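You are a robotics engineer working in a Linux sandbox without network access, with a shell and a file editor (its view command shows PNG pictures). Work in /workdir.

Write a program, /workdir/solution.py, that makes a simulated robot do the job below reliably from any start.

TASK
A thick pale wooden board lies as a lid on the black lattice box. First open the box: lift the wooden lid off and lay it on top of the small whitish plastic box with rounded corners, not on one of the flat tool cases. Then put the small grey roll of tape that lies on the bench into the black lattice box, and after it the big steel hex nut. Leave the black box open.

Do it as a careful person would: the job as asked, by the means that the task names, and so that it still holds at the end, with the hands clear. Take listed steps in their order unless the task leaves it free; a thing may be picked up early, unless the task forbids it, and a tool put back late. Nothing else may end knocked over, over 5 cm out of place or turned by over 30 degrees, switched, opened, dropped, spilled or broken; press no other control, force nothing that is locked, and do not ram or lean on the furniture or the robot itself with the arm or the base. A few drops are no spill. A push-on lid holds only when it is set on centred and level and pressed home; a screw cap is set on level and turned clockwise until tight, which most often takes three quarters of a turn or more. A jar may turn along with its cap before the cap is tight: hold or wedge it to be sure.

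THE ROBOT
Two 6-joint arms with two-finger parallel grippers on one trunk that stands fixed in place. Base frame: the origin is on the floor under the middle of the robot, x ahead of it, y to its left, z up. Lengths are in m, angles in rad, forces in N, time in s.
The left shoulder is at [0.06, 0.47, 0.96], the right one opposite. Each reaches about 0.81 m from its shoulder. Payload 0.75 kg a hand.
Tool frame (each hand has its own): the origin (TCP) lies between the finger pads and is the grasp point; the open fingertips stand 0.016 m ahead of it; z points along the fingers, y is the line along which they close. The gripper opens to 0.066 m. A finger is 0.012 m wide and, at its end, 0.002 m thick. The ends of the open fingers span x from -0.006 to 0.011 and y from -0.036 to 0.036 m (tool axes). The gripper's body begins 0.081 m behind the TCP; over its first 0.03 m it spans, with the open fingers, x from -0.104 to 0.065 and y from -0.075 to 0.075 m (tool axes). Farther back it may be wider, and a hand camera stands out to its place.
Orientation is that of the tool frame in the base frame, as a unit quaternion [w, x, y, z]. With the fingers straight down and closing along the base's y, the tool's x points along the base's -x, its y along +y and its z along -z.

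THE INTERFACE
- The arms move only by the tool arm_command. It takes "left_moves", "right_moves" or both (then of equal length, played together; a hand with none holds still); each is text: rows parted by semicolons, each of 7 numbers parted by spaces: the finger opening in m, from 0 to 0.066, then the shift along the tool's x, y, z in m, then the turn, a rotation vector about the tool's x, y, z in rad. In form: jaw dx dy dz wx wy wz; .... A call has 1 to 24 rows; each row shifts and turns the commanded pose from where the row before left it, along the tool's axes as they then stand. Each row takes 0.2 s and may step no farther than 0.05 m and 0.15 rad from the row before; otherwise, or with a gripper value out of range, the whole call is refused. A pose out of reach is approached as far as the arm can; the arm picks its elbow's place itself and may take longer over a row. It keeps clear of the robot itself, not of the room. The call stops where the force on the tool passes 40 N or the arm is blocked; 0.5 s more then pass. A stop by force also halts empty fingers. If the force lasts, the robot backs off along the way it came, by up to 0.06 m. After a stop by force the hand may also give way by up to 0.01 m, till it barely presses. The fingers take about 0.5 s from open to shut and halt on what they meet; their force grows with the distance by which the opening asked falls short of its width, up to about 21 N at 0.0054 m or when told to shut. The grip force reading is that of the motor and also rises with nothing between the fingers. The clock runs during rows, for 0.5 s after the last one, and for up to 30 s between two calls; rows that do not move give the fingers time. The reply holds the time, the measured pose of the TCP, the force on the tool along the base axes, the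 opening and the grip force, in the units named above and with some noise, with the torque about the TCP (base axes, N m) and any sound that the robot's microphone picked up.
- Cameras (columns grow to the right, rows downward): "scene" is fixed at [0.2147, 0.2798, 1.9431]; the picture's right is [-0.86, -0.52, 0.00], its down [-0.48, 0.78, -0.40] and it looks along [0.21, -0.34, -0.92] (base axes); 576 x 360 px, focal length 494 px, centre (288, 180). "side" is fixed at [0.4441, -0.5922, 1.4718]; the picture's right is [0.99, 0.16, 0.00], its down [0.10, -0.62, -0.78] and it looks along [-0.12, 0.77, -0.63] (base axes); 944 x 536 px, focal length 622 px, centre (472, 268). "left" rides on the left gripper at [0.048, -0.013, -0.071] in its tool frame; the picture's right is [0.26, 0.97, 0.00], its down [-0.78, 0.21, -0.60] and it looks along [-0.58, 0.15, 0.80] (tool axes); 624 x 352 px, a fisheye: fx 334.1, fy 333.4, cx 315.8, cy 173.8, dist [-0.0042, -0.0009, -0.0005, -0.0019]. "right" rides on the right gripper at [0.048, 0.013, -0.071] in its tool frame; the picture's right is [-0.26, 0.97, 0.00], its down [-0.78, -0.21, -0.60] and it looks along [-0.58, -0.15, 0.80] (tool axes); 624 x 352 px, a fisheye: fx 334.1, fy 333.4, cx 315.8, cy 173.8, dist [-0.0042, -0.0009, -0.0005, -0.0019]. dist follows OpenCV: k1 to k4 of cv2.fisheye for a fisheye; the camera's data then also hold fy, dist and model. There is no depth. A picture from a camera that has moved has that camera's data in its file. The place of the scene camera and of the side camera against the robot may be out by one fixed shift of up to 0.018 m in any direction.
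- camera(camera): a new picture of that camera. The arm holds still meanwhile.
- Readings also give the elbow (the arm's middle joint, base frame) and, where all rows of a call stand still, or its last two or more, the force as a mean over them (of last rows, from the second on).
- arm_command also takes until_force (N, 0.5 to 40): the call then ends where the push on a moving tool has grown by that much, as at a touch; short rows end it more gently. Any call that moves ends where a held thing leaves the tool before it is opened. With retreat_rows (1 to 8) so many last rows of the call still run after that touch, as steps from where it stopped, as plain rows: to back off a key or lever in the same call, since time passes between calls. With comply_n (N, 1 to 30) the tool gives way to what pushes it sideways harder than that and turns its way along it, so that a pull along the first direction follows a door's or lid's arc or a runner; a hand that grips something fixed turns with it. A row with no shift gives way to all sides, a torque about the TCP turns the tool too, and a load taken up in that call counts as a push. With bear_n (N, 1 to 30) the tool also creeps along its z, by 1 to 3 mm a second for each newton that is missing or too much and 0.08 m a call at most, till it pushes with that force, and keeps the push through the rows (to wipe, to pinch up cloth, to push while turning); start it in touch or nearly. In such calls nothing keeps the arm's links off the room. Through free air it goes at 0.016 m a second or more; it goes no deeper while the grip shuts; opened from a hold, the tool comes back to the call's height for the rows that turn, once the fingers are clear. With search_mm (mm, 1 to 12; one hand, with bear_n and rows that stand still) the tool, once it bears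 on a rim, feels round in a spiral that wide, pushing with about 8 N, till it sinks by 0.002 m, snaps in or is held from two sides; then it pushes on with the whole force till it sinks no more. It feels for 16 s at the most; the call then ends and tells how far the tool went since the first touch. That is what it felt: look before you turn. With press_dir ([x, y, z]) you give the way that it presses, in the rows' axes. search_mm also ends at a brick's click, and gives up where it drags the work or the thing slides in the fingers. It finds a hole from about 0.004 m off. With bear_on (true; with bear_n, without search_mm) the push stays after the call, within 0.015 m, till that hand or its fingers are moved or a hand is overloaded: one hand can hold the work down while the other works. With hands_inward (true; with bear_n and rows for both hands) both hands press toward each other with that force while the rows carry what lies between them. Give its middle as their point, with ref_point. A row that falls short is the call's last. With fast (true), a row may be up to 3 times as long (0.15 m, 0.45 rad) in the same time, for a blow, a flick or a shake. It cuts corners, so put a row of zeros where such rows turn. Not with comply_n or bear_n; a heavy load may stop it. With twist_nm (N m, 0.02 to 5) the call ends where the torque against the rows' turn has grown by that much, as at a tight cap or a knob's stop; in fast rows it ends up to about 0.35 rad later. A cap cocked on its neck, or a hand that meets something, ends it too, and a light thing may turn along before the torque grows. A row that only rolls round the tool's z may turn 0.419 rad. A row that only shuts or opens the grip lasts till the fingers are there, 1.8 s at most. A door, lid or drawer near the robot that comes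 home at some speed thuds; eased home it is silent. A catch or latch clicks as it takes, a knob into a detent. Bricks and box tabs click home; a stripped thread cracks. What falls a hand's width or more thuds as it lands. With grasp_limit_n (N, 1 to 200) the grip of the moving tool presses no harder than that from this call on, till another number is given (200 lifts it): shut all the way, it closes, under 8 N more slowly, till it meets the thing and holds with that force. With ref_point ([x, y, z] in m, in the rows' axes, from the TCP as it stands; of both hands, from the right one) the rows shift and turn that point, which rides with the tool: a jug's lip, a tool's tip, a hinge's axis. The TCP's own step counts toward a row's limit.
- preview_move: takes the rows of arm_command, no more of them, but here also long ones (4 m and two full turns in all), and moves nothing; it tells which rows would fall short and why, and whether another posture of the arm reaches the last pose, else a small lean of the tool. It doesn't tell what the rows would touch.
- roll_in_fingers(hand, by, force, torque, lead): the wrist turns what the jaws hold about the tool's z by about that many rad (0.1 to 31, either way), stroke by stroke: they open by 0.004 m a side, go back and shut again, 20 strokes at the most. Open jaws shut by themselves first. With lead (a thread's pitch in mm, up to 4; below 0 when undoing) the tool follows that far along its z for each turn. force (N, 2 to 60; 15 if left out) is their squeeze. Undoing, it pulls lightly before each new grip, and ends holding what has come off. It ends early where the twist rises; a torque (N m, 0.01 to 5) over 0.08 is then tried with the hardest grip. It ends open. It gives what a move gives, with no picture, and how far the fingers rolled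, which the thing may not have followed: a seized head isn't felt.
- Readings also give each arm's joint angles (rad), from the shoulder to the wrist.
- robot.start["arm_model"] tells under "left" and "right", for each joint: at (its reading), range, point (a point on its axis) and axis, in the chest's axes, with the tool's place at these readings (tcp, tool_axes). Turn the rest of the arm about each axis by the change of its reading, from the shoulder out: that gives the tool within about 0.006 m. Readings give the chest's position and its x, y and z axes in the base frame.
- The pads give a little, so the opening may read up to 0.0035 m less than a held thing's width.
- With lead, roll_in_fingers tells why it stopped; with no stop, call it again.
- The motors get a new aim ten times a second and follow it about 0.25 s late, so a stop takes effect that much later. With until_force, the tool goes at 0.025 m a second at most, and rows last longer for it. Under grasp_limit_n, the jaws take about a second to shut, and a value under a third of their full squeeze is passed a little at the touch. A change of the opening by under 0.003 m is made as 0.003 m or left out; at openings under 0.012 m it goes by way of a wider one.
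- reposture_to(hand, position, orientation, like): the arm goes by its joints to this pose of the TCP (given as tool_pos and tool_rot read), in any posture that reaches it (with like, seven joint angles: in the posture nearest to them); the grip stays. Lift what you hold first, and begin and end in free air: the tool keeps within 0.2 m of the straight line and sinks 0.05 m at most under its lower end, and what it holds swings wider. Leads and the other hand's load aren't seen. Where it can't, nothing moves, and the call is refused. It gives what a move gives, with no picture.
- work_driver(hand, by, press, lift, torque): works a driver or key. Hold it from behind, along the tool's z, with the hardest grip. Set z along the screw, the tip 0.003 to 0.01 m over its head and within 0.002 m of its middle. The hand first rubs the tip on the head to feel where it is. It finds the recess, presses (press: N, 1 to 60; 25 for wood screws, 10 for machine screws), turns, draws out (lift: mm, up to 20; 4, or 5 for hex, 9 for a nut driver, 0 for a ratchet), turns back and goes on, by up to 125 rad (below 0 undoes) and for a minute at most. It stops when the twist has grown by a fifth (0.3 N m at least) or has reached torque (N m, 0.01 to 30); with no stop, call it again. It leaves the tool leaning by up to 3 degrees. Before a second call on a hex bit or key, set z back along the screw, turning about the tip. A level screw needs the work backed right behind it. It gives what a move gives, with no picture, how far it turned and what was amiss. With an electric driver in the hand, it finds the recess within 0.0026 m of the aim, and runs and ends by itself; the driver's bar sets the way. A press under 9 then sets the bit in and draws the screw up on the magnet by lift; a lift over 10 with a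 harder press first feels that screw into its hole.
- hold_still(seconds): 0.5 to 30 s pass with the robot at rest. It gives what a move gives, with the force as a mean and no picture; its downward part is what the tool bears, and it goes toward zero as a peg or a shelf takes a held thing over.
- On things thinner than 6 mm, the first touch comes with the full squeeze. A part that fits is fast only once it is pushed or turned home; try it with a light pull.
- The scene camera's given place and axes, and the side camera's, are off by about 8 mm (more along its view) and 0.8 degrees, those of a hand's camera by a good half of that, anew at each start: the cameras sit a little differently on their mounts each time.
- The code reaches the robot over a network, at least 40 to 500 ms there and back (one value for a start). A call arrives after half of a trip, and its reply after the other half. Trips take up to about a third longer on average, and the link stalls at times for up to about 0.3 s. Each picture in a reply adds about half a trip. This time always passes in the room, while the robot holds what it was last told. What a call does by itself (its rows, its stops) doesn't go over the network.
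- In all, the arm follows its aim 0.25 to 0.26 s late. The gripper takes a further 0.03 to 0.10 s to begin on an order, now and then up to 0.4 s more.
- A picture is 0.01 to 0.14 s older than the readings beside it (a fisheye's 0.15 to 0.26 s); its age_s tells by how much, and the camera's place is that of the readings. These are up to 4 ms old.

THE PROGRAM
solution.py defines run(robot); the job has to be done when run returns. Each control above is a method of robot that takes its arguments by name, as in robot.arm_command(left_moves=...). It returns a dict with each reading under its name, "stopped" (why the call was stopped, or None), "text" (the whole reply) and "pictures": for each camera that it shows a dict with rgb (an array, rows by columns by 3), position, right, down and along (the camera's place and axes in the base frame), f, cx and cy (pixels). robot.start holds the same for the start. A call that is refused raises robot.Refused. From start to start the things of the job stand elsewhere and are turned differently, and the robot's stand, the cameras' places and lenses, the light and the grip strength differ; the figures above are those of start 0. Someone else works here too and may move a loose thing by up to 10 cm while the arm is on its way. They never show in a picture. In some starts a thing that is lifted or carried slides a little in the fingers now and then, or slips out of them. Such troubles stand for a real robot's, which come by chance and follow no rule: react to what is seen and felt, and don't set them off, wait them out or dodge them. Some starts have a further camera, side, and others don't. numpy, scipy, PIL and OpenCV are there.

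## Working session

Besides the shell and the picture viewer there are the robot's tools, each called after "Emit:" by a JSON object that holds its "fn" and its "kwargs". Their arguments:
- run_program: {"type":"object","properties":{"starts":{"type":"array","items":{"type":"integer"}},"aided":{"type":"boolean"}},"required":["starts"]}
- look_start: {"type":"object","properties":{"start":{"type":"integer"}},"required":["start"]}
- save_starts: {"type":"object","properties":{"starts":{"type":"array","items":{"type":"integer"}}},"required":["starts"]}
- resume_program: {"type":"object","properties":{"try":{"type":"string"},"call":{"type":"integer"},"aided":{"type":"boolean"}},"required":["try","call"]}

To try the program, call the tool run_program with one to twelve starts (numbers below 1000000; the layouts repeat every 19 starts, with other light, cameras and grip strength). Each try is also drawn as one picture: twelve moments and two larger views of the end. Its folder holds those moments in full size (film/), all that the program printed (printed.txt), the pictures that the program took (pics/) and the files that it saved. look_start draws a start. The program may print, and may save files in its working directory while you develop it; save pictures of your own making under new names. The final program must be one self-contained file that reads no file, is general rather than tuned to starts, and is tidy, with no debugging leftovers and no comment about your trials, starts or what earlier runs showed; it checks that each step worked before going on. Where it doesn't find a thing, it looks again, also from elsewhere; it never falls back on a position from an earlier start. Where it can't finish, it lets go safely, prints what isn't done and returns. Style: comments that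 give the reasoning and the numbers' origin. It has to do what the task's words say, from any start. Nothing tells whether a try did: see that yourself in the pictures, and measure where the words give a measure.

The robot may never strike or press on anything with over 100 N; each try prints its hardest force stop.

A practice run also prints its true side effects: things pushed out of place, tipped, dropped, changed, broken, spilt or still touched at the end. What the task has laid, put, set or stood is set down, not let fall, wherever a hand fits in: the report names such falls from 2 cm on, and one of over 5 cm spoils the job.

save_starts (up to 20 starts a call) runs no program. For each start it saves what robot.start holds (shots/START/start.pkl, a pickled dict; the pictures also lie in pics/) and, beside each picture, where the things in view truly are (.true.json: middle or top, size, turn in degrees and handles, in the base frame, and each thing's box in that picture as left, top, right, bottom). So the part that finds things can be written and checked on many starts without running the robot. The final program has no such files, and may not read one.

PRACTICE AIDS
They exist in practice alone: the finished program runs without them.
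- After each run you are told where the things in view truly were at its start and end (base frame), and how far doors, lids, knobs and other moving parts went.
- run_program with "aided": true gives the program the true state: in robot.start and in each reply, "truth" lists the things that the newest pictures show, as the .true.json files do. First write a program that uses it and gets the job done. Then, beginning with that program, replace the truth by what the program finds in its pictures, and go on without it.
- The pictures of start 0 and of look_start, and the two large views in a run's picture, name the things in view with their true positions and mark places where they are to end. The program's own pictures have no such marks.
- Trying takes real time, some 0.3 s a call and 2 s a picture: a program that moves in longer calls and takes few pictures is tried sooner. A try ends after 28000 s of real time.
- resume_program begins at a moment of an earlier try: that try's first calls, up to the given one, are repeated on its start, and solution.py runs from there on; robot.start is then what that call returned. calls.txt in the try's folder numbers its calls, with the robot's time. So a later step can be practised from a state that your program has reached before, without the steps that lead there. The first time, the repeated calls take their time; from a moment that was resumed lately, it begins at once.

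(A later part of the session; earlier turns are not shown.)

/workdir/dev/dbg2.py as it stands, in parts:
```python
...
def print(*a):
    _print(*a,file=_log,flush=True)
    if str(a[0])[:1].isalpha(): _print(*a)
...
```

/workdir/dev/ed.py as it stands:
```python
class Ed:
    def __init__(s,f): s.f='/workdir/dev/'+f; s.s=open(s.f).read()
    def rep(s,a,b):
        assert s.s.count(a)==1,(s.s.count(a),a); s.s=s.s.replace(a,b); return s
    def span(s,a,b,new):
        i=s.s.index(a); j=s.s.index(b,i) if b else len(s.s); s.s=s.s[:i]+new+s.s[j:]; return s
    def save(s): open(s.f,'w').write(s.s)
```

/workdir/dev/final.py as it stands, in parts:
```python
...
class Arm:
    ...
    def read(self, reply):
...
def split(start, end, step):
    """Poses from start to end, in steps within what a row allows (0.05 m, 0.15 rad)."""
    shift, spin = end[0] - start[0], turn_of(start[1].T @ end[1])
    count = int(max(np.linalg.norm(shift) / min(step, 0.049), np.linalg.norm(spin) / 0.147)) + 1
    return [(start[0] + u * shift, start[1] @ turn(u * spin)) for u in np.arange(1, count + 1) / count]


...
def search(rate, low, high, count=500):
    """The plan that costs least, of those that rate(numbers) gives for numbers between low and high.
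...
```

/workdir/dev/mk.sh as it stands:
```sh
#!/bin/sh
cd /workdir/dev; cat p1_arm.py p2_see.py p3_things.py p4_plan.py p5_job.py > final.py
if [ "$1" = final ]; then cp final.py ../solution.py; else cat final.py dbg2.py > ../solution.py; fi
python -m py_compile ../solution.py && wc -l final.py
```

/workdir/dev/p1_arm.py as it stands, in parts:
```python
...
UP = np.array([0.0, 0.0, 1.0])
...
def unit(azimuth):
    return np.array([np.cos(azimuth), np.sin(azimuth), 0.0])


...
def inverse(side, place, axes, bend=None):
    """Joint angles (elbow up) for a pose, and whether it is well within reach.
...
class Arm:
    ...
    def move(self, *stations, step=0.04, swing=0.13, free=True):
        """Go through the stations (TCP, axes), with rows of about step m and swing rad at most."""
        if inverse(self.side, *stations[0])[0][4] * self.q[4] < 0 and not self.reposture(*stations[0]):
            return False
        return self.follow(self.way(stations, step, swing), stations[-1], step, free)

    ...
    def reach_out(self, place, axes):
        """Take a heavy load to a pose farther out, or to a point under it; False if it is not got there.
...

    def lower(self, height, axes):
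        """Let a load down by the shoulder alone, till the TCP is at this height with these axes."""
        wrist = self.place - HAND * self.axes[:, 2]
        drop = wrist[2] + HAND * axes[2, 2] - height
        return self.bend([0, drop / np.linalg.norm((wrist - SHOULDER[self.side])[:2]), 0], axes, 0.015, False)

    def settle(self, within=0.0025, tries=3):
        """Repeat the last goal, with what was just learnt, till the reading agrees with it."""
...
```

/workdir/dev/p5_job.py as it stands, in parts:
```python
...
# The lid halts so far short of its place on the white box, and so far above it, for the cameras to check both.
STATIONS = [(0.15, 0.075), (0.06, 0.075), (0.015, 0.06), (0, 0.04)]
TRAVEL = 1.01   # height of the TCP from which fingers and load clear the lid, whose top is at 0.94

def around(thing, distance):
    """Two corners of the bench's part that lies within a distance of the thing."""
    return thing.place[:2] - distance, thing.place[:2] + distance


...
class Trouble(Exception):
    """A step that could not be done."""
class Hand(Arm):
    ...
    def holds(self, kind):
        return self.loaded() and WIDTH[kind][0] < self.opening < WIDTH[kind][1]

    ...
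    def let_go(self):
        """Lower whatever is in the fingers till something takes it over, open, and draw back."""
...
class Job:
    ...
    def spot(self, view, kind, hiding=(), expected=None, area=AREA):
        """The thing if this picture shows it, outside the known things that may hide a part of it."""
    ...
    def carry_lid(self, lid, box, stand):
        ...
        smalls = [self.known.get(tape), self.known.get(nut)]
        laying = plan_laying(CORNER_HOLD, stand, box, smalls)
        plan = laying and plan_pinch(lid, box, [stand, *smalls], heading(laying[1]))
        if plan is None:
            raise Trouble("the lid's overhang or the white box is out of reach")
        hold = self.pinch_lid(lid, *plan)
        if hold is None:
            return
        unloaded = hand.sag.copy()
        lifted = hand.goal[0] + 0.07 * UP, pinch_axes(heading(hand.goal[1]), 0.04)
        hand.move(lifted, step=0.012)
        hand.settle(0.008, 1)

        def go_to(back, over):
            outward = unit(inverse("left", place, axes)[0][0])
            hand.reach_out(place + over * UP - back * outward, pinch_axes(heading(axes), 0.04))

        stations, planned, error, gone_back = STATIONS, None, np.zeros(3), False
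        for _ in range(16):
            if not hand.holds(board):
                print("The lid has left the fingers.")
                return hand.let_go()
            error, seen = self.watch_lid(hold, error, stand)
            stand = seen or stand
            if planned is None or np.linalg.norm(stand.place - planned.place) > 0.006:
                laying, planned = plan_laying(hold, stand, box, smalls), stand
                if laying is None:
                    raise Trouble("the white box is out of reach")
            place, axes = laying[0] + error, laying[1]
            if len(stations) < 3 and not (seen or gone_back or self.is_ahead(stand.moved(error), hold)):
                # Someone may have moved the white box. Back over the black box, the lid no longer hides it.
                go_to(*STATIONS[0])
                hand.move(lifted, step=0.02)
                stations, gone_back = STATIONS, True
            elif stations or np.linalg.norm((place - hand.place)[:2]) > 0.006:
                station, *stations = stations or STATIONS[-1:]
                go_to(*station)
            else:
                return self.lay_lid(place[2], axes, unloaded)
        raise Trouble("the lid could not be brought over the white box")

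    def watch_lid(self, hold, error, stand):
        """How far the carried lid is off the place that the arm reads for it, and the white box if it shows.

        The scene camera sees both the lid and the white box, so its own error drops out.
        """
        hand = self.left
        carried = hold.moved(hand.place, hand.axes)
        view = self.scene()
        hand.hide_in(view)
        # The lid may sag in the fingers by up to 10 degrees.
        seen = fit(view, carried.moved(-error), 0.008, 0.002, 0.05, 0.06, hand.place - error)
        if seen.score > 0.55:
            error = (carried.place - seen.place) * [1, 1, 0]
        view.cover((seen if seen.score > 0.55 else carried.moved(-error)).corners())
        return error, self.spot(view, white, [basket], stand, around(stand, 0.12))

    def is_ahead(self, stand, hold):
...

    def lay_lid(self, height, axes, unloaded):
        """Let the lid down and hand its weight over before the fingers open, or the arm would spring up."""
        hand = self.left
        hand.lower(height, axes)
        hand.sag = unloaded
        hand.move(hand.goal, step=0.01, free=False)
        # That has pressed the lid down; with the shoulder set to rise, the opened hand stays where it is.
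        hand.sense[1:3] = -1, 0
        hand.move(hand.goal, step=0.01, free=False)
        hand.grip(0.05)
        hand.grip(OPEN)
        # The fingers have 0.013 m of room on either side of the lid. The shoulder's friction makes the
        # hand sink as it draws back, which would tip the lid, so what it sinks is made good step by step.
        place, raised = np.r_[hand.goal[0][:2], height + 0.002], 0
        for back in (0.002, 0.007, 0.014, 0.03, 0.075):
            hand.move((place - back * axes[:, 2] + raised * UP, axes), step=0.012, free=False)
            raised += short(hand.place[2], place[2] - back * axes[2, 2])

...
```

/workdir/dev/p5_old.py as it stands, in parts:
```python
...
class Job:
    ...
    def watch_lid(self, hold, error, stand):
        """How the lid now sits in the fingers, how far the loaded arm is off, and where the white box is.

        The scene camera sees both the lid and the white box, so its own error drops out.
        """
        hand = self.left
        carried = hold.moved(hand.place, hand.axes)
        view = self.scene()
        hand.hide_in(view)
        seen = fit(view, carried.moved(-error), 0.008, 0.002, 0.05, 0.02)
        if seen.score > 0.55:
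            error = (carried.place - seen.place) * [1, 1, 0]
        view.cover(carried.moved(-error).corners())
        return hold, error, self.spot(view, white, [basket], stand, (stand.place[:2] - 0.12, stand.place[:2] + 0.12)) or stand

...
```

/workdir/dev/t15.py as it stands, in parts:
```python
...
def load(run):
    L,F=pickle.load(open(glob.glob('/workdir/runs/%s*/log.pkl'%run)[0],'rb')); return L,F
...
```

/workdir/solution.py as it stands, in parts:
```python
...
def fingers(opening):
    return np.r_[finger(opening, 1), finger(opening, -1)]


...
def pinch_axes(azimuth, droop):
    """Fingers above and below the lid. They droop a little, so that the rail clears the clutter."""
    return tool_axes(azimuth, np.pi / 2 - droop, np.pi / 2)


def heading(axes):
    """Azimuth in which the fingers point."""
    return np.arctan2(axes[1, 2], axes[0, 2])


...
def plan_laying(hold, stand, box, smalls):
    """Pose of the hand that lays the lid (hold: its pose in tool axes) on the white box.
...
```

View /workdir/runs/035_start120/film.png

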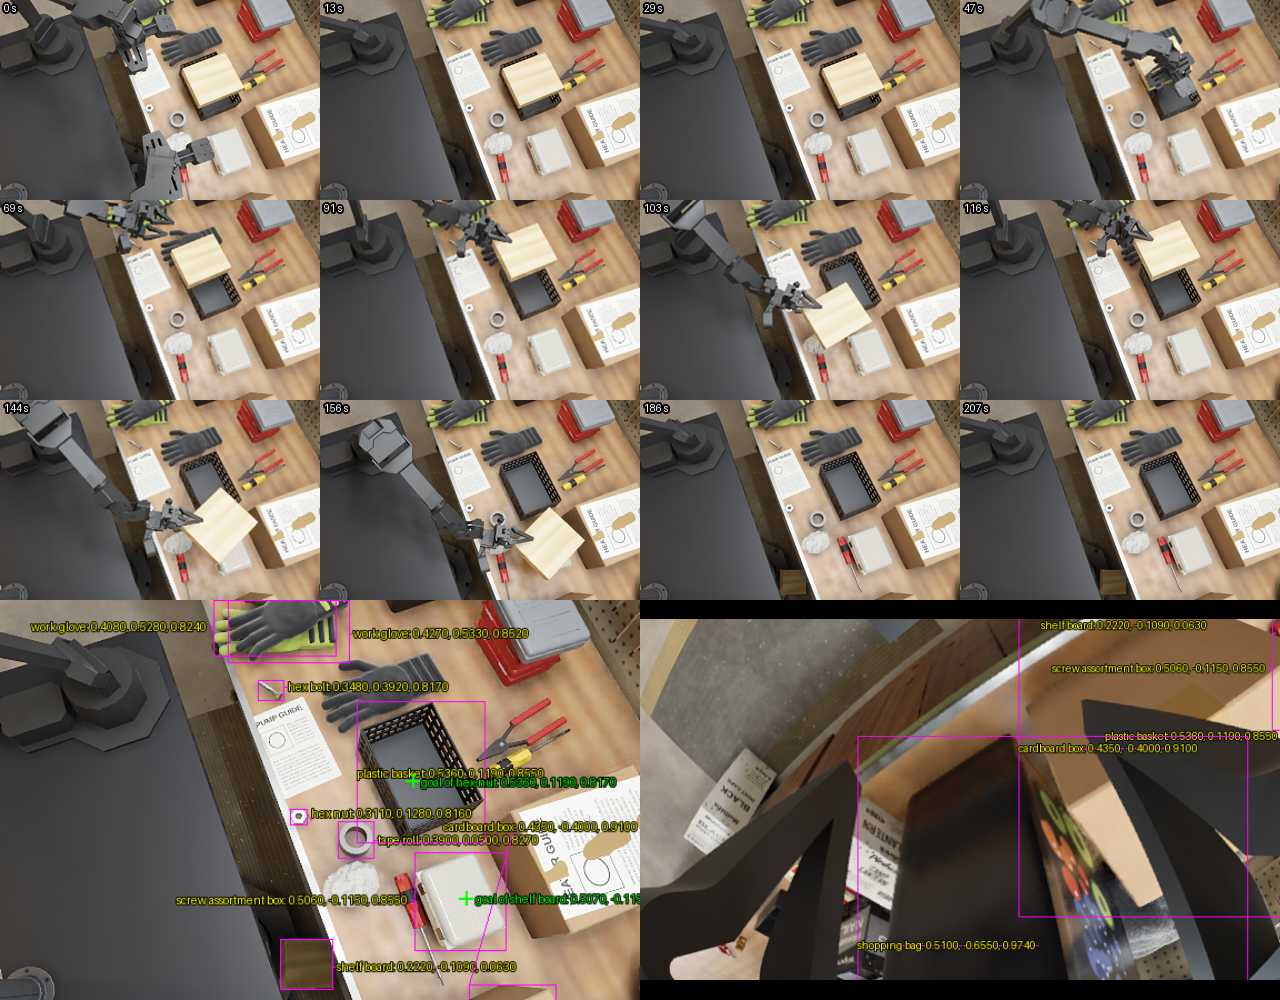

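```bash
cd /workdir/runs; for s in 115 120 208; do echo == $s; awk '/lay_lid/{f=1} f' 035_start$s/log.txt | grep -v locate | cut -c1-170 | head -15; done; echo; echo 120 before; grep -B5 -m1 lay_lid 035_start120/log.txt | cut -c1-170; for r in 032_start20[0-9] ; do echo == $r; awk '/lay_lid/{f=1} f' $r/log.txt | cut -c1-120 | head -3|tail -1; done
```

```text
== 115
 144.8 lay_lid   l [377 -90 935] err [ 1 -3 15] rot 2.0 F [-10  16   1] jaw 0.0398 q2 1.68
 145.9 lay_lid   l [377 -91 934] err [ 2 -4 14] rot 2.3 F [-9 17  1] jaw 0.0398 q2 1.67
 147.5 lay_lid   l [378 -91 934] err [ 2 -4 14] rot 2.1 F [  0   0 -13] jaw 0.0398 q2 1.67
 149.1 grip 0.05 [378 -92 935] opening 0.0505 force 1.9
 150.7 grip 0.066 [378 -92 936] opening 0.066 force 1.9
 151.8 lay_lid   l [378 -92 937] err [ 3 -7 14] rot 2.0 F [  6 -12 -12] jaw 0.066 q2 1.67
 152.9 lay_lid   l [376 -88 935] err [ 3 -8 12] rot 1.9 F [ 12 -20 -15] jaw 0.066 q2 1.69
 154.1 lay_lid   l [373 -82 936] err [ 3 -8 12] rot 1.9 F [ 11 -20 -16] jaw 0.066 q2 1.72
 155.5 lay_lid   l [366 -67 940] err [ 3 -8 14] rot 2.2 F [ 10 -19 -14] jaw 0.066 q2 1.80
 157.6 lay_lid   l [349 -26 945] err [ 4 -7 14] rot 2.3 F [  9 -19 -16] jaw 0.066 q2 1.99
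 160.4 open_box  l [ 343  -15 1124] err [-2  4 24] rot 3.5 F [  0   1 -10] jaw 0.0655 q2 1.87
 163.8 reposture err [ 0  4 -7] q [ 0.46 -0.45  1.77  0.02  1.88 -0.01] None
 165.1 open_box  l [ 237  563 1137] err [-3  3 -3] rot 2.1 F [ 2  0 -6] jaw 0.0655 q2 1.76
  [75] scene open_box board [278   9 854]/34/159 tape [374  51 827]/3/90 nut [261 109 816]/-124/0
 169.7 find      r [ 233 -247 1144] err [-7  3  4] rot 0.9 F [ -8  -9 -10] jaw 0.066 q2 1.54
== 120
 163.5 lay_lid   l [424 -85 935] err [ 2 -1 15] rot 2.0 F [-9 16  2] jaw 0.04 q2 1.43
 164.8 lay_lid   l [426 -88 936] err [ 4 -4 16] rot 1.6 F [-9 19  1] jaw 0.04 q2 1.41
 166.4 lay_lid   l [426 -88 936] err [ 5 -4 16] rot 1.7 F [  3 -10 -10] jaw 0.04 q2 1.41
 167.9 grip 0.05 [426 -89 936] opening 0.0508 force 3.0
 169.6 grip 0.066 [426 -88 936] opening 0.0659 force 1.6
 170.8 lay_lid   l [423 -89 934] err [ 3 -6 12] rot 1.4 F [ 10 -19 -12] jaw 0.0659 q2 1.42
 172.1 lay_lid   l [421 -85 933] err [ 5 -5 10] rot 1.3 F [ 12 -21 -14] jaw 0.0659 q2 1.44
 173.3 lay_lid   l [415 -82 934] err [ 5 -5 10] rot 1.3 F [ 12 -21 -14] jaw 0.0659 q2 1.46
 174.8 lay_lid   l [401 -74 934] err [ 5 -5  8] rot 1.2 F [ 10 -20 -15] jaw 0.0659 q2 1.53
 177.1 lay_lid   l [362 -52 939] err [ 5 -6  8] rot 1.4 F [  9 -18 -16] jaw 0.0659 q2 1.70
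  EXTRA heard thud
 180.0 open_box  l [ 354  -48 1120] err [-4 -1 20] rot 2.4 F [ 0 -2 -8] jaw 0.0655 q2 1.56
 184.0 reposture err [-1 -3 -6] q [ 0.47 -0.47  1.77 -0.02  1.88  0.01] None
 185.2 open_box  l [ 235  556 1137] err [-5 -4 -3] rot 1.7 F [7 5 6] jaw 0.0655 q2 1.78
  [80] scene open_box board [ 222 -109   63]/160/150 white box [ 506 -115  855]/-91/0
== 208
 224.2 lay_lid   l [ 449 -135  965] err [0 0 0] rot 0.0 F [ 1 -3  1] jaw 0.0464 q2 1.08
 225.8 lay_lid   l [ 448 -136  967] err [-1  0  2] rot 0.8 F [  4 -16  -6] jaw 0.0452 q2 1.08
 227.9 lay_lid   l [ 448 -136  976] err [-1  0 11] rot 1.2 F [  6 -20  -8] jaw 0.0418 q2 1.09
 229.8 grip 0.05 [ 449 -134  975] opening 0.0505 force 1.7
 231.7 grip 0.066 [ 449 -133  975] opening 0.0661 force 0.5
 234.9 lay_lid   l [ 452 -133  963] err [ 5  2 41] rot 3.4 F [-7 17 20] jaw 0.0661 q2 1.08
 237.0 lay_lid   l [ 448 -131  964] err [ 5  1 41] rot 3.9 F [  9 -18   2] jaw 0.0661 q2 1.11
 238.4 lay_lid   l [ 439 -130  962] err [ 2 -2 39] rot 3.7 F [  8 -20   2] jaw 0.0661 q2 1.15
 240.2 lay_lid   l [ 423 -120  951] err [ 0  0 25] rot 2.5 F [  6 -15  -4] jaw 0.0657 q2 1.25
 242.7 lay_lid   l [388 -95 947] err [ 2  2 15] rot 1.9 F [  6 -18  -7] jaw 0.0657 q2 1.46
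 246.1 open_box  l [ 385  -90 1117] err [-1  6 17] rot 2.1 F [-1 -3 -8] jaw 0.0657 q2 1.33
 250.1 reposture err [11  1 -1] q [ 0.46 -0.45  1.74 -0.02  1.85  0.03] None
 251.5 open_box  l [ 243  559 1142] err [ 3 -1  2] rot 1.8 F [10  4  6] jaw 0.0657 q2 1.75
  [106] scene open_box board [ 514 -155  880]/86/90 white box [ 407 -146  855]/83/0
 257.0 find      r [ 238 -248 1143] err [-2  2  3] rot 1.7 F [ -8  -8 -12] jaw 0.0661 q2 1.54

120 before
 158.0 carry_lid l [ 422  -82 1001] err [1 0 3] rot 0.5 F [-7 16 -8] jaw 0.04 q2 1.44
 160.1 carry_lid l [423 -85 958] err [ 1  0 -1] rot 0.4 F [-4 10 -2] jaw 0.04 q2 1.44
  [66] scene watch_lid board [ 486 -110  954]/23/3
      fit [0 0 1] board [ 477 -111  956] yaw 22 tilt 2 score 0.87 share 0.89 true err [-9 -1  2] yaw -1
      locate(next 0.33) white box [ 496 -119  855] yaw 86 tilt 0 score 0.42 share 0.00 true err [-6 -2  0] yaw -2
 163.5 lay_lid   l [424 -85 935] err [ 2 -1 15] rot 2.0 F [-9 16  2] jaw 0.04 q2 1.43
== 032_start200
 109.1 lay_lid   l [431 -89 930] err [ 2 -1 10] rot 1.4 F [ 7 -9 -5] jaw 0.0405 q2 1.48
== 032_start201
 107.8 lay_lid   l [431 -26 931] err [ 1 -1 11] rot 1.4 F [  8 -24  -3] jaw 0.0399 q2 1.01
== 032_start202
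 117.0 lay_lid   l [369 -11 923] err [-1 -2  3] rot 0.7 F [ 0 -5 -3] jaw 0.0406 q2 1.77
== 032_start203
 117.2 lay_lid   l [446 -70 925] err [1 0 5] rot 0.6 F [ 0 -1 -2] jaw 0.0408 q2 1.28
== 032_start204
 119.4 lay_lid   l [ 312 -119  925] err [-1 -1  5] rot 1.0 F [0 0 2] jaw 0.0406 q2 1.24
== 032_start205
== 032_start206
 123.9 lay_lid   l [356 -65 925] err [ 0 -2  5] rot 0.8 F [0 2 0] jaw 0.0403 q2 1.27
== 032_start207
 141.3 lay_lid   l [ 322 -145  923] err [-3 -1  3] rot 0.3 F [ 2 -5 -3] jaw 0.0413 q2 1.01
== 032_start208
== 032_start209
 127.4 lay_lid   l [ 418 -137  923] err [ 1 -2  3] rot 0.9 F [ 2 -4 -4] jaw 0.0411 q2 1.36
```

```bash
cd /workdir/runs; awk '/grip 0 /{f=1} f' 035_start208/log.txt | grep -v "locate\|EXTRA" | cut -c1-150 | head -52
```

```text
 124.0 grip 0 [329 168 921] opening 0.041 force 24.1
 127.2 carry_lid l [323 168 977] err [ -4   0 -13] rot 2.7 F [ -1  -1 -27] jaw 0.0399 q2 2.61
 128.9 carry_lid l [330 170 991] err [2 2 1] rot 0.8 F [  1  -1 -23] jaw 0.0399 q2 2.59
  [46] scene watch_lid board [391 139 987]/91/3
      fit [12 -1  0] board [392 141 989] yaw 92 tilt 2 score 0.79 share 0.90 true err [1 2 2] yaw 1
 133.8 carry_lid l [ 351  134 1019] err [2 3 0] rot 0.9 F [ -5   8 -11] jaw 0.0399 q2 2.42
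 136.1 carry_lid l [350 128 992] err [ 1  0 -3] rot 0.6 F [0 5 0] jaw 0.0399 q2 2.42
 139.0 carry_lid l [ 367   91 1025] err [-1 -1  0] rot 0.3 F [ -6   9 -10] jaw 0.0399 q2 2.25
 141.4 carry_lid l [366  86 991] err [ 2  1 -3] rot 0.8 F [-3  6 -1] jaw 0.0399 q2 2.25
 144.3 carry_lid l [ 381   49 1027] err [-1 -1  0] rot 0.3 F [ -4   9 -12] jaw 0.0399 q2 2.08
 146.6 carry_lid l [377  42 997] err [0 0 2] rot 0.5 F [0 3 0] jaw 0.0399 q2 2.07
 149.4 carry_lid l [ 391   11 1033] err [0 1 1] rot 0.4 F [-5 12 -9] jaw 0.0399 q2 1.91
 151.7 carry_lid l [390   6 991] err [ 2  2 -3] rot 0.7 F [-3  9 -2] jaw 0.0399 q2 1.91
  [55] scene watch_lid board [449 -26 989]/93/4
      fit [-3  1  1] board [450 -21 989] yaw 93 tilt 2 score 0.74 share 0.90 true err [1 5 0] yaw 0
 155.4 carry_lid l [ 400  -22 1027] err [-1  0 -1] rot 0.2 F [ -5  12 -11] jaw 0.0399 q2 1.76
 157.4 carry_lid l [401 -26 996] err [-1  0  1] rot 0.6 F [ 0  5 -1] jaw 0.0399 q2 1.76
 160.0 carry_lid l [ 409  -52 1033] err [-2 -2  0] rot 0.5 F [ -5  12 -11] jaw 0.0399 q2 1.61
 162.2 carry_lid l [413 -56 991] err [ 0  0 -4] rot 0.3 F [-5 11 -2] jaw 0.0399 q2 1.61
 165.0 carry_lid l [ 424  -77 1032] err [1 1 1] rot 0.4 F [-4 11 -9] jaw 0.0399 q2 1.45
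 167.0 carry_lid l [427 -80 995] err [0 1 0] rot 0.4 F [-5 11 -2] jaw 0.0399 q2 1.45
  [62] scene watch_lid board [ 485 -114  995]/92/4
      fit [-1 -1  1] board [ 486 -107  994] yaw 93 tilt 1 score 0.79 share 0.89 true err [ 1  7 -1] yaw 1
  [63] left is_ahead
      fit [ 4 -1  2] white box [ 524 -170  857] yaw 84 tilt 1 score 0.13 share 0.28 true err [ 89 -21   2] yaw 2
left arm stopped: stopped in row 4 (left hand): the force on the tool passed its limit at 40 N (the readings are from after the stop); the commanded p
 170.7 carry_lid l [416 -58 945] err [0 0 0] rot 0.0 F [-6 17 -2] jaw 0.0403 q2 1.60
left arm stopped: stopped in row 5 (left hand): the force on the tool passed its limit at 40 N (the readings are from after the stop); the commanded p
 172.8 carry_lid l [412 -55 933] err [0 0 0] rot 0.0 F [-7 16 -1] jaw 0.0399 q2 1.63
  [66] scene watch_lid board [470 -90 928]/91/8
      fit [ 1 -1  1] board [471 -84 928] yaw 92 tilt 6 score 0.70 share 0.88 true err [1 6 0] yaw 1
left arm stopped: stopped in row 5 (left hand): the force on the tool passed its limit at 40 N (the readings are from after the stop); the commanded p
 175.7 carry_lid l [409 -51 932] err [0 0 0] rot 0.0 F [-5 15  1] jaw 0.0399 q2 1.66
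  [68] scene watch_lid board [467 -86 927]/92/7
      fit [0 0 1] board [468 -81 927] yaw 92 tilt 6 score 0.72 share 0.88 true err [1 5 0] yaw -0
 179.8 carry_lid l [423 -88 988] err [ 0 -6 12] rot 2.0 F [ -4  11 -11] jaw 0.0399 q2 1.44
 181.9 carry_lid l [426 -84 999] err [-2 -2  1] rot 0.6 F [ 2 -4 -8] jaw 0.0399 q2 1.44
 183.6 carry_lid l [425 -80 994] err [ 0 -2  2] rot 0.2 F [  6 -11 -10] jaw 0.0399 q2 1.46
 185.3 carry_lid l [425 -81 993] err [-2 -1  0] rot 0.3 F [ -4   3 -10] jaw 0.0399 q2 1.46
  [73] scene watch_lid board [ 483 -116  993]/92/4
      fit [0 0 1] board [ 485 -110  992] yaw 92 tilt 1 score 0.80 share 0.89 true err [ 2  6 -1] yaw 0
 188.7 carry_lid l [ 433  -97 1028] err [0 1 0] rot 0.2 F [ -6  13 -12] jaw 0.0399 q2 1.33
 191.0 carry_lid l [437 -99 992] err [ 1  2 12] rot 1.4 F [-7 13 -2] jaw 0.0399 q2 1.33
 193.6 carry_lid l [ 443 -115 1026] err [0 0 1] rot 0.4 F [ -8  19 -10] jaw 0.0399 q2 1.20
 195.9 carry_lid l [ 446 -119  989] err [ 2  0 10] rot 1.1 F [-8 18  2] jaw 0.0399 q2 1.19
 197.4 carry_lid l [ 446 -120  988] err [ 1 -1  6] rot 1.0 F [  4 -11  -4] jaw 0.0399 q2 1.19
 199.1 carry_lid l [ 445 -124  985] err [ 0 -2  8] rot 1.1 F [-8 19  4] jaw 0.0403 q2 1.18
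 200.9 carry_lid l [ 443 -122  980] err [-2 -3  4] rot 1.9 F [  9 -15  -2] jaw 0.0407 q2 1.19
 202.5 carry_lid l [ 443 -122  980] err [-2 -2  2] rot 1.8 F [ 2  1 -2] jaw 0.0407 q2 1.19
  [82] scene watch_lid board [ 502 -157  987]/94/3
      fit [0 0 4] board [ 503 -151  982] yaw 94 tilt 2 score 0.73 share 0.87 true err [ 1  6 -5] yaw -0
 205.8 carry_lid l [ 445 -132  997] err [-3  0 -8] rot 3.5 F [-8 21 -5] jaw 0.0399 q2 1.11
```

```bash
cd /workdir/dev; cat > t31.py <<'E'
import glob,re,pickle,numpy as np
for d in sorted(glob.glob('/workdir/runs/03[0-4]_*')):
    try: L=open(d+'/log.txt').read().splitlines()
    except Exception: continue
    e=[int(re.search(r'err \[(.*?)\]',l).group(1).split()[2]) for l in L if ' lay_lid ' in l]
    g=[l.split()[-1] for l in L if 'grip 0 ' in l][:1]
    print(d.split('/')[-1],g,e,end=' | ' if hash(d)%1 else '\n')
E
python t31.py | awk '{printf "%-62s%s", $0, (NR%2?"":"\n")}'; echo; python - <<'E'
# things that moved in aided runs with no hand near them
import glob,pickle,numpy as np
n=0
for d in sorted(glob.glob('/workdir/runs/*_start*')):
    try: L=pickle.load(open(d+'/log.pkl','rb'))
    except Exception: continue
    L=L[0] if isinstance(L,tuple) else L
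    last={}; near={}; has=False
    for c in L:
        r=c[-1]
        if not isinstance(r,dict) or 'left_tool_pos' not in r: continue
        for k in last: near[k]=min(near.get(k,9),*(np.linalg.norm(np.array(r[s+'_tool_pos'])-last[k]) for s in('left','right')))
        for t in r.get('truth') or []:
            k=t['name']
            if k not in('tape roll','hex nut','screw assortment box','plastic basket','shelf board'): continue
            has=True; p=np.array(t['centre'])
            if k in last and np.linalg.norm(p-last[k])>.015 and near.get(k,9)>(.06 if k in('tape roll','hex nut') else .13): print(d[-12:],k,last[k],p,'nearest %.2f'%near[k],r['clock'])
            if k not in last or np.linalg.norm(p-last[k])>.001: near[k]=min(np.linalg.norm(np.array(r[s+'_tool_pos'])-p) for s in('left','right'))
            last[k]=p
    n+=has
print(n,'aided runs')
E
```

```text
030_start1 ['21.5'] [15, 4, 4, -2, -5, -5, -4, -1]            030_start11 ['33.2'] [12, 4, 3, -2, -7, -7, -7, -6]           
030_start12 ['32.8'] [10, 0, 0, -8, -13, -10, -11, -9]        030_start13 ['29.8'] [14, 5, 4, -7, -16, -14, -13, -10]       
030_start14 ['32.2'] [12, 2, 2, -9, -20, -20, -19, -17]       030_start17 ['33.1'] [15, 6, 5, -6, -18, -18, -18, -16]       
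030_start18 ['25.9'] [11, -1, -2, -12, -15, -15, -13, -11]    030_start6 ['25.5'] [13, 1, 1, -7, -10, -9, -8, -5]           
030_start7 ['32.8'] [15, 3, 3, -7, -18, -18, -15, -13]        030_start9 ['33.2'] [13, 7, 7, 16, 9, -1, -7, -4]             
031_start100 ['32.8'] [18, 6, 5, -5, -11, -12, -11, -10]      031_start101 ['32.3'] [16, 5, 4, -6, -14, -14, -11, -9]       
031_start102 ['33.0'] [13, 1, 0, -10, -20, -18, -18, -13]     031_start103 ['33.6'] [15, 10, 9, -4, -6, -5, -5, -4]         
031_start104 ['33.3'] [14, 7, 6, -3, -12, -10, -9, -8]        031_start105 ['21.9'] [13, 3, 3, -4, -7, -6, -6, -2]          
031_start106 ['20.8'] [15, 2, 0, -5, -8, -8, -9, -7]          031_start107 ['33.1'] [12, 1, 2, -7, -11, -10, -8, -7]        
031_start108 ['28.8'] [13, 5, 4, -6, -17, -16, -15, -13]      031_start109 ['25.8'] [13, 3, 3, -5, -15, -18, -16, -16]      
031_start110 ['19.6'] [15, 2, 2, -10, -15, -12, -11, -8]      031_start111 ['33.0'] [10, 1, 1, -8, -19, -17, -16, -13]      
032_start200 ['32.8'] [18, 11, 10, 0, -9, -8, -7, -4]         032_start201 ['33.3'] [15, 11, 11, 1, -4, -6, -7, -6]         
032_start202 ['33.2'] [12, 3, 3, -5, -14, -13, -10, -8]       032_start203 ['32.1'] [14, 6, 5, -6, -16, -13, -13, -11]      
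032_start204 ['32.8'] [15, 6, 5, -6, -16, -22, -19, -18]      032_start205 [] []                                            
032_start206 ['33.2'] [17, 5, 5, -3, -8, -15, -14, -14]       032_start207 ['27.0'] [15, 3, 3, -7, -17, -15, -15, -13]      
032_start208 [] []                                            032_start209 ['26.3'] [16, 3, 3, -9, -20, -19, -17, -13]      
032_start210 ['29.1'] [14, 6, 6, -3, -7, -3, -3, 1]           032_start211 ['28.6'] [12, 1, 1, -11, -23, -22, -20, -17]     
033_start114 ['30.3'] [16, 2, 2, -10, -25, -24, -23, -24]     033_start115 ['32.8'] [13, 7, 6, -2, -4, -4, -3, -1]          
033_start116 ['32.6'] [16, 2, 0, -14, -30, -29, -28, -22]     033_start117 ['32.9'] [10, 3, 2, -8, -9, -9, -8, -4]          
033_start118 ['33.0'] [9, 4, 3, -6, -10, -10, -10, -6]        033_start120 ['33.2'] [15, 8, 7, 0, -4, -4, -4, -2]           
033_start121 ['22.7'] [11, 0, -1, -9, -17, -16, -14, -12]     033_start205 ['33.0'] [19, 3, 3, -12, -22, -21, -19, -16]     
033_start208 ['23.9'] [0, 1, 4, 26, 27, 26, 25, 18]           034_start125 ['33.3'] [12, 4, 3, -3, -9, -8, -8, -8]          
034_start130 ['33.2'] [11, 5, 4, -6, -15, -14, -13, -11]      034_start205 ['32.9'] [18, 4, 4, -9, -20, -22, -18, -15]      
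034_start208 ['23.9'] [10, 4, 2, -5, -14, -13, -12, -10]      
s/012_start0 tape roll [0.39  0.    0.827] [0.233 0.258 0.022] nearest 0.13 45.6
s/017_start7 screw assortment box [ 0.506 -0.144  0.855] [ 0.508 -0.163  0.855] nearest 0.19 75.9
s/017_start7 screw assortment box [ 0.508 -0.171  0.855] [ 0.512 -0.199  0.855] nearest 0.17 82.0
/026_start16 tape roll [0.34  0.05  0.827] [0.34  0.075 0.827] nearest 0.14 229.2
/026_start16 hex nut [0.408 0.054 0.816] [0.402 0.069 0.816] nearest 0.16 229.2
s/029_start1 screw assortment box [ 0.411 -0.17   0.855] [ 0.415 -0.188  0.855] nearest 0.18 90.8
035_start115 tape roll [0.34  0.05  0.827] [0.374 0.051 0.827] nearest 0.13 160.4
035_start115 hex nut [0.269 0.086 0.816] [0.261 0.109 0.816] nearest 0.12 160.4
035_start117 plastic basket [0.457 0.096 0.855] [0.493 0.091 0.855] nearest 0.17 123.9
035_start117 plastic basket [0.493 0.091 0.855] [0.494 0.072 0.855] nearest 0.18 134.5
035_start120 shelf board [ 0.2   -0.161  0.108] [ 0.221 -0.109  0.063] nearest 1.03 184.0
77 aided runs
```

```bash
cd /workdir/dev; python - <<'E'
from ed import Ed
Ed('p5_job.py').span('''        unloaded = hand.sag.copy()
        lifted =''','''    def watch_lid(''','''        unloaded = hand.sag.copy()
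        # The finger rail hangs 0.075 m below the TCP and swings over the black box, whose rim is 0.02 m
        # below the lid's middle; the loaded arm trails by up to 0.02 m.
        hand.move((hand.goal[0] + 0.095 * UP, pinch_axes(heading(hand.goal[1]), LEVEL)), step=0.012)
        hand.settle(0.008, 1)
        stations, planned, error = STATIONS, None, np.zeros(3)
        for _ in range(12):
            if not hand.holds(board):
                print("The lid has left the fingers.")
                return hand.let_go()
            error, stand = self.watch_lid(hold, error, stand)
            if planned is None or np.linalg.norm(stand.place - planned.place) > 0.006:
                laying, planned = plan_laying(hold, stand, box, smalls), stand
                if laying is None:
                    raise Trouble("the white box is out of reach")
            place, axes = laying[0] + error, laying[1]
            if not stations and np.linalg.norm((place - hand.place)[:2]) < 0.006:
                return self.lay_lid(place[2], axes, unloaded)
            (back, over), *stations = stations or STATIONS[-1:]
            outward = unit(inverse("left", place, axes)[0][0])
            hand.reach_out(place + over * UP - back * outward, pinch_axes(heading(axes), LEVEL))
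        raise Trouble("the lid could not be brought over the white box")

''').rep('''and the white box if it shows.

        The scene camera sees both the lid and the white box, so its own error drops out.
''','''and where the white box is.

        The scene camera sees both the lid and the white box, so its own error drops out.
        Once the lid hides the white box, that is taken to be where it was last seen.
''').span('''        return error, self.spot(view, white, [basket], stand, around(stand, 0.12))
''','''    def lay_lid(''','''        return error, self.spot(view, white, [basket], stand, around(stand, 0.12)) or stand

''').rep('''STATIONS = [(0.15, 0.075), (0.06, 0.075), (0.015, 0.06), (0, 0.04)]
''','''STATIONS = [(0.15, 0.09), (0.06, 0.075), (0.015, 0.06), (0, 0.04)]
LEVEL = 0.04    # droop of the fingers while they carry the lid, which keeps it about level
''').rep('''        # The fingers have 0.013 m of room on either side of the lid. The shoulder's friction makes the
        # hand sink as it draws back, which would tip the lid, so what it sinks is made good step by step.
''','''        # The fingers have 0.013 m of room on either side of the lid. A hard grip may have held the lid
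        # aslant, with the hand propped up by its far end; then the lower finger would drag it along.
        for _ in range(4):
            if hand.place[2] > height + 0.007:
                hand.lower((hand.place[2] + height) / 2, axes, free=True)
                hand.sense[1:3] = -1, 0
        # The shoulder's friction makes the hand sink as it draws back, which would tip the lid,
        # so what it sinks is made good step by step.
''').rep("        hand.lower(height, axes)\n","        hand.lower(height, axes, free=False)\n").save()
Ed('p1_arm.py').rep("def lower(self, height, axes):","def lower(self, height, axes, free):").rep("0], axes, 0.015, False)","0], axes, 0.015, free)").save()
E
cat > inj3.py <<'E'

# test only: the steepest droop at laying, and no more than the lid
_search=search
def search(rate,low,high,count=500):
    if sys._getframe(1).f_code.co_name=='plan_laying': low=list(low); low[1]=0.15; high=list(high); high[1]=0.17
    return _search(rate,low,high,count)
Job.stow=lambda s,k:None
E
./mk.sh; cat inj3.py >> ../solution.py; python -m py_compile ../solution.py
```

```text
1433 final.py
```

Emit:
{"fn": "run_program", "kwargs": {"starts": [115,117,120,200,201,205], "aided": true}}

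```text
start 115: the program ran to its end; ended at 140 s after 66 calls; force stops 0; side effects: none; picture: runs/036_start115/film.png
truly, at the start (base frame, m): shelf board middle [0.496, 0.167, 0.92], turned 89.0 degrees; screw assortment box middle [0.408, -0.162, 0.855], turned -176.0 degrees; tape roll middle [0.34, 0.05, 0.827], turned 0.0 degrees; plastic basket middle [0.496, 0.167, 0.855], turned -1.0 degrees; hex nut middle [0.269, 0.086, 0.816], turned 119.0 degrees; pump guide sheet middle [0.301, 0.264, 0.81], its own corners [[0.246, 0.17, 0.81], [0.366, 0.177, 0.81], [0.355, 0.357, 0.81], [0.235, 0.35, 0.811]], 100% lying open; screwdriver middle [0.284, -0.161, 0.821], turned 80.0 degrees; bundled rag middle [0.309, -0.03, 0.827], turned 0.0 degrees; hex bolt middle [0.298, 0.392, 0.817], turned 30.0 degrees; work glove middle [0.499, 0.328, 0.824], turned 92.0 degrees; cardboard box middle [0.385, -0.4, 0.91], turned 2.0 degrees; heater guide sheet middle [0.67, -0.12, 0.97], its own corners [[0.769, -0.212, 0.97], [0.781, -0.043, 0.97], [0.571, -0.028, 0.97], [0.559, -0.197, 0.97]], 100% lying open; work glove middle [0.377, 0.533, 0.852], turned 100.0 degrees; work glove middle [0.358, 0.528, 0.824], turned 70.0 degrees; screwdriver middle [0.71, 0.088, 0.821], turned -81.0 degrees
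truly, at the end (base frame, m): shelf board middle [0.405, -0.139, 0.92], turned 11.0 degrees; screw assortment box middle [0.429, -0.188, 0.855], turned 166.0 degrees; tape roll middle [0.34, 0.05, 0.827], turned 0.0 degrees; plastic basket middle [0.495, 0.167, 0.855], turned -1.0 degrees; hex nut middle [0.269, 0.086, 0.816], turned 119.0 degrees; cardboard box middle [0.385, -0.4, 0.91], turned 2.0 degrees; work glove middle [0.377, 0.533, 0.852], turned 100.0 degrees; shopping bag middle [0.46, -0.655, 0.974]; work glove middle [0.358, 0.528, 0.824], turned 70.0 degrees; hex bolt middle [0.298, 0.392, 0.817], turned 30.0 degrees; bundled rain hat middle [0.452, 0.762, 0.856], turned 20.0 degrees; box middle [0.34, -0.835, 0.852], turned 6.0 degrees
Done: the lid lies on the white box, the tape and the nut in the black box.

start 117: the program ran to its end; ended at 159 s after 69 calls; force stops 0; side effects: none; picture: runs/036_start117/film.png
truly, at the start (base frame, m): shelf board middle [0.481, 0.127, 0.92], turned -168.0 degrees; screw assortment box middle [0.458, -0.156, 0.855], turned -107.0 degrees; tape roll middle [0.34, 0.05, 0.827], turned 0.0 degrees; plastic basket middle [0.481, 0.127, 0.855], turned 102.0 degrees; hex nut middle [0.329, 0.154, 0.816], turned 177.0 degrees; screwdriver middle [0.284, -0.161, 0.821], turned 80.0 degrees; bundled rag middle [0.309, -0.03, 0.827], turned 0.0 degrees; pump guide sheet middle [0.301, 0.264, 0.81], its own corners [[0.246, 0.17, 0.81], [0.366, 0.177, 0.81], [0.355, 0.357, 0.81], [0.235, 0.35, 0.811]], 100% lying open; cardboard box middle [0.385, -0.4, 0.91], turned 2.0 degrees; hex bolt middle [0.298, 0.392, 0.817], turned 30.0 degrees; heater guide sheet middle [0.67, -0.12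, 0.97], its own corners [[0.769, -0.212, 0.97], [0.781, -0.043, 0.97], [0.571, -0.028, 0.97], [0.559, -0.197, 0.97]], 100% lying open; work glove middle [0.499, 0.328, 0.824], turned 92.0 degrees; cardboard box middle [0.67, -0.12, 0.89], turned 0.0 degrees
truly, at the end (base frame, m): shelf board middle [0.436, -0.147, 0.92], turned -160.0 degrees; screw assortment box middle [0.458, -0.156, 0.855], turned -107.0 degrees; tape roll middle [0.34, 0.05, 0.827], turned 0.0 degrees; plastic basket middle [0.481, 0.128, 0.855], turned 102.0 degrees; hex nut middle [0.329, 0.154, 0.816], turned 177.0 degrees; cardboard box middle [0.385, -0.4, 0.91], turned 2.0 degrees; work glove middle [0.377, 0.533, 0.852], turned 100.0 degrees; shopping bag middle [0.46, -0.655, 0.974]; work glove middle [0.358, 0.528, 0.824], turned 70.0 degrees; hex bolt middle [0.298, 0.392, 0.817], turned 30.0 degrees; bundled rain hat middle [0.452, 0.762, 0.856], turned 20.0 degrees; box middle [0.34, -0.835, 0.852], turned 6.0 degrees
Done: the lid lies on the white box, the tape and the nut in the black box.

start 120: the program ran to its end; ended at 155 s after 65 calls; force stops 0; side effects: none; picture: runs/036_start120/film.png
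truly, at the start (base frame, m): shelf board middle [0.536, 0.118, 0.92], turned 2.0 degrees; screw assortment box middle [0.502, -0.117, 0.855], turned -92.0 degrees; tape roll middle [0.39, 0.05, 0.827], turned 0.0 degrees; plastic basket middle [0.536, 0.118, 0.855], turned -88.0 degrees; hex nut middle [0.311, 0.128, 0.816], turned 68.0 degrees; screwdriver middle [0.334, -0.161, 0.821], turned 80.0 degrees; bundled rag middle [0.359, -0.03, 0.827], turned 0.0 degrees; pump guide sheet middle [0.351, 0.264, 0.81], its own corners [[0.296, 0.17, 0.81], [0.416, 0.177, 0.81], [0.405, 0.357, 0.81], [0.285, 0.35, 0.811]], 100% lying open; hex bolt middle [0.348, 0.392, 0.817], turned 30.0 degrees; cardboard box middle [0.435, -0.4, 0.91], turned 2.0 degrees; work glove middle [0.549, 0.328, 0.824], turned 92.0 degrees; work glove middle [0.427, 0.533, 0.852], turned 100.0 degrees; work glove middle [0.408, 0.528, 0.824], turned 70.0 degrees
truly, at the end (base frame, m): shelf board middle [0.48, -0.107, 0.92], turned 26.0 degrees; screw assortment box middle [0.501, -0.117, 0.855], turned -92.0 degrees; tape roll middle [0.39, 0.05, 0.827], turned 0.0 degrees; plastic basket middle [0.536, 0.12, 0.855], turned -88.0 degrees; hex nut middle [0.311, 0.128, 0.816], turned 68.0 degrees; work glove middle [0.427, 0.533, 0.852], turned 100.0 degrees; cardboard box middle [0.435, -0.4, 0.91], turned 2.0 degrees; work glove middle [0.408, 0.528, 0.824], turned 70.0 degrees; shopping bag middle [0.51, -0.655, 0.974]; hex bolt middle [0.348, 0.392, 0.817], turned 30.0 degrees
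Done: the lid lies on the white box, the tape and the nut in the black box.

start 200: the program ran to its end; ended at 138 s after 67 calls; force stops 0; side effects: none; picture: runs/036_start200/film.png
truly, at the start (base frame, m): shelf board middle [0.553, 0.104, 0.92], turned 178.0 degrees; screw assortment box middle [0.464, -0.171, 0.855], turned -4.0 degrees; tape roll middle [0.39, 0.05, 0.827], turned 0.0 degrees; plastic basket middle [0.553, 0.104, 0.855], turned 88.0 degrees; hex nut middle [0.319, 0.117, 0.816], turned 175.0 degrees; screwdriver middle [0.334, -0.161, 0.821], turned 80.0 degrees; bundled rag middle [0.359, -0.03, 0.827], turned 0.0 degrees; bundled rain hat middle [0.502, 0.762, 0.856], turned 20.0 degrees; work glove middle [0.427, 0.533, 0.852], turned 100.0 degrees; work glove middle [0.408, 0.528, 0.824], turned 70.0 degrees; cardboard box middle [0.435, -0.4, 0.91], turned 2.0 degrees; parts list sheet middle [0.42, 1.02, 0.81], its own corners [[0.327, 0.885, 0.81], [0.527, 0.895, 0.81], [0.513, 1.155, 0.81], [0.313, 1.145, 0.81]], 100% lying open; hex bolt middle [0.348, 0.392, 0.817], turned 30.0 degrees; pump guide sheet middle [0.351, 0.264, 0.81], its own corners [[0.296, 0.17, 0.81], [0.416, 0.177, 0.81], [0.405, 0.357, 0.81], [0.285, 0.35, 0.811]], 100% lying open
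truly, at the end (base frame, m): shelf board middle [0.462, -0.151, 0.92], turned 163.0 degrees; screw assortment box middle [0.464, -0.171, 0.855], turned -4.0 degrees; tape roll middle [0.39, 0.05, 0.827], turned 0.0 degrees; plastic basket middle [0.553, 0.105, 0.855], turned 88.0 degrees; hex nut middle [0.319, 0.117, 0.816], turned 175.0 degrees; cardboard box middle [0.435, -0.4, 0.91], turned 2.0 degrees; work glove middle [0.427, 0.533, 0.852], turned 100.0 degrees; work glove middle [0.408, 0.528, 0.824], turned 70.0 degrees; shopping bag middle [0.51, -0.655, 0.974]; hex bolt middle [0.348, 0.392, 0.817], turned 30.0 degrees; bundled rain hat middle [0.502, 0.762, 0.856], turned 20.0 degrees
Done: the lid lies on the white box, the tape and the nut in the black box.

start 201: the program ran to its end; ended at 132 s after 69 calls; force stops 0; side effects: none; picture: runs/036_start201/film.png
truly, at the start (base frame, m): shelf board middle [0.52, 0.18, 0.92], turned 90.0 degrees; screw assortment box middle [0.494, -0.009, 0.855], turned -84.0 degrees; tape roll middle [0.39, 0.05, 0.827], turned 0.0 degrees; plastic basket middle [0.52, 0.18, 0.855], turned 0.0 degrees; hex nut middle [0.318, 0.06, 0.816], turned -70.0 degrees; bundled rag middle [0.359, -0.03, 0.827], turned 0.0 degrees; pump guide sheet middle [0.351, 0.264, 0.81], its own corners [[0.296, 0.17, 0.81], [0.416, 0.177, 0.81], [0.405, 0.357, 0.81], [0.285, 0.35, 0.811]], 100% lying open; screwdriver middle [0.334, -0.161, 0.821], turned 80.0 degrees; hex bolt middle [0.348, 0.392, 0.817], turned 30.0 degrees; work glove middle [0.549, 0.328, 0.824], turned 92.0 degrees; work glove middle [0.427, 0.533, 0.852], turned 100.0 degrees; work glove middle [0.408, 0.528, 0.824],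 turned 70.0 degrees; cardboard box middle [0.435, -0.4, 0.91], turned 2.0 degrees
truly, at the end (base frame, m): shelf board middle [0.48, -0.012, 0.92], turned 85.0 degrees; screw assortment box middle [0.493, -0.009, 0.855], turned -85.0 degrees; tape roll middle [0.39, 0.05, 0.827], turned 0.0 degrees; plastic basket middle [0.518, 0.18, 0.855], turned 0.0 degrees; hex nut middle [0.318, 0.06, 0.816], turned -70.0 degrees; work glove middle [0.427, 0.533, 0.852], turned 100.0 degrees; cardboard box middle [0.435, -0.4, 0.91], turned 2.0 degrees; work glove middle [0.408, 0.528, 0.824], turned 70.0 degrees; shopping bag middle [0.51, -0.655, 0.974]; hex bolt middle [0.348, 0.392, 0.817], turned 30.0 degrees; bundled rain hat middle [0.502, 0.762, 0.856], turned 20.0 degrees
Done: the lid lies on the white box, the tape and the nut in the black box.

start 205: the program ran to its end; ended at 149 s after 74 calls; force stops 0; side effects: none; picture: runs/036_start205/film.png
truly, at the start (base frame, m): shelf board middle [0.57, 0.13, 0.92], turned 90.0 degrees; screw assortment box middle [0.548, -0.225, 0.855], turned 149.0 degrees; tape roll middle [0.44, 0.0, 0.827], turned 0.0 degrees; plastic basket middle [0.57, 0.13, 0.855], turned 0.0 degrees; hex nut middle [0.415, 0.064, 0.816], turned -160.0 degrees; bundled rag middle [0.409, -0.08, 0.827], turned 0.0 degrees; screwdriver middle [0.384, -0.211, 0.821], turned 80.0 degrees; pump guide sheet middle [0.401, 0.214, 0.81], its own corners [[0.346, 0.12, 0.81], [0.466, 0.127, 0.81], [0.455, 0.307, 0.81], [0.335, 0.3, 0.811]], 100% lying open; hex bolt middle [0.398, 0.342, 0.817], turned 30.0 degrees; work glove middle [0.599, 0.278, 0.824], turned 92.0 degrees; work glove middle [0.477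, 0.483, 0.852], turned 100.0 degrees; cardboard box middle [0.485, -0.45, 0.91], turned 2.0 degrees; work glove middle [0.458, 0.478, 0.824], turned 70.0 degrees
truly, at the end (base frame, m): shelf board middle [0.518, -0.206, 0.92], turned 76.0 degrees; screw assortment box middle [0.548, -0.225, 0.855], turned 149.0 degrees; tape roll middle [0.44, 0.0, 0.827], turned 0.0 degrees; plastic basket middle [0.569, 0.13, 0.855], turned 0.0 degrees; hex nut middle [0.415, 0.064, 0.816], turned -160.0 degrees; cardboard box middle [0.485, -0.45, 0.91], turned 2.0 degrees; work glove middle [0.477, 0.483, 0.852], turned 100.0 degrees; work glove middle [0.458, 0.478, 0.824], turned 70.0 degrees; hex bolt middle [0.398, 0.342, 0.817], turned 30.0 degrees; shopping bag middle [0.56, -0.705, 0.974]
Done: the lid lies on the white box, the tape and the nut in the black box.
```

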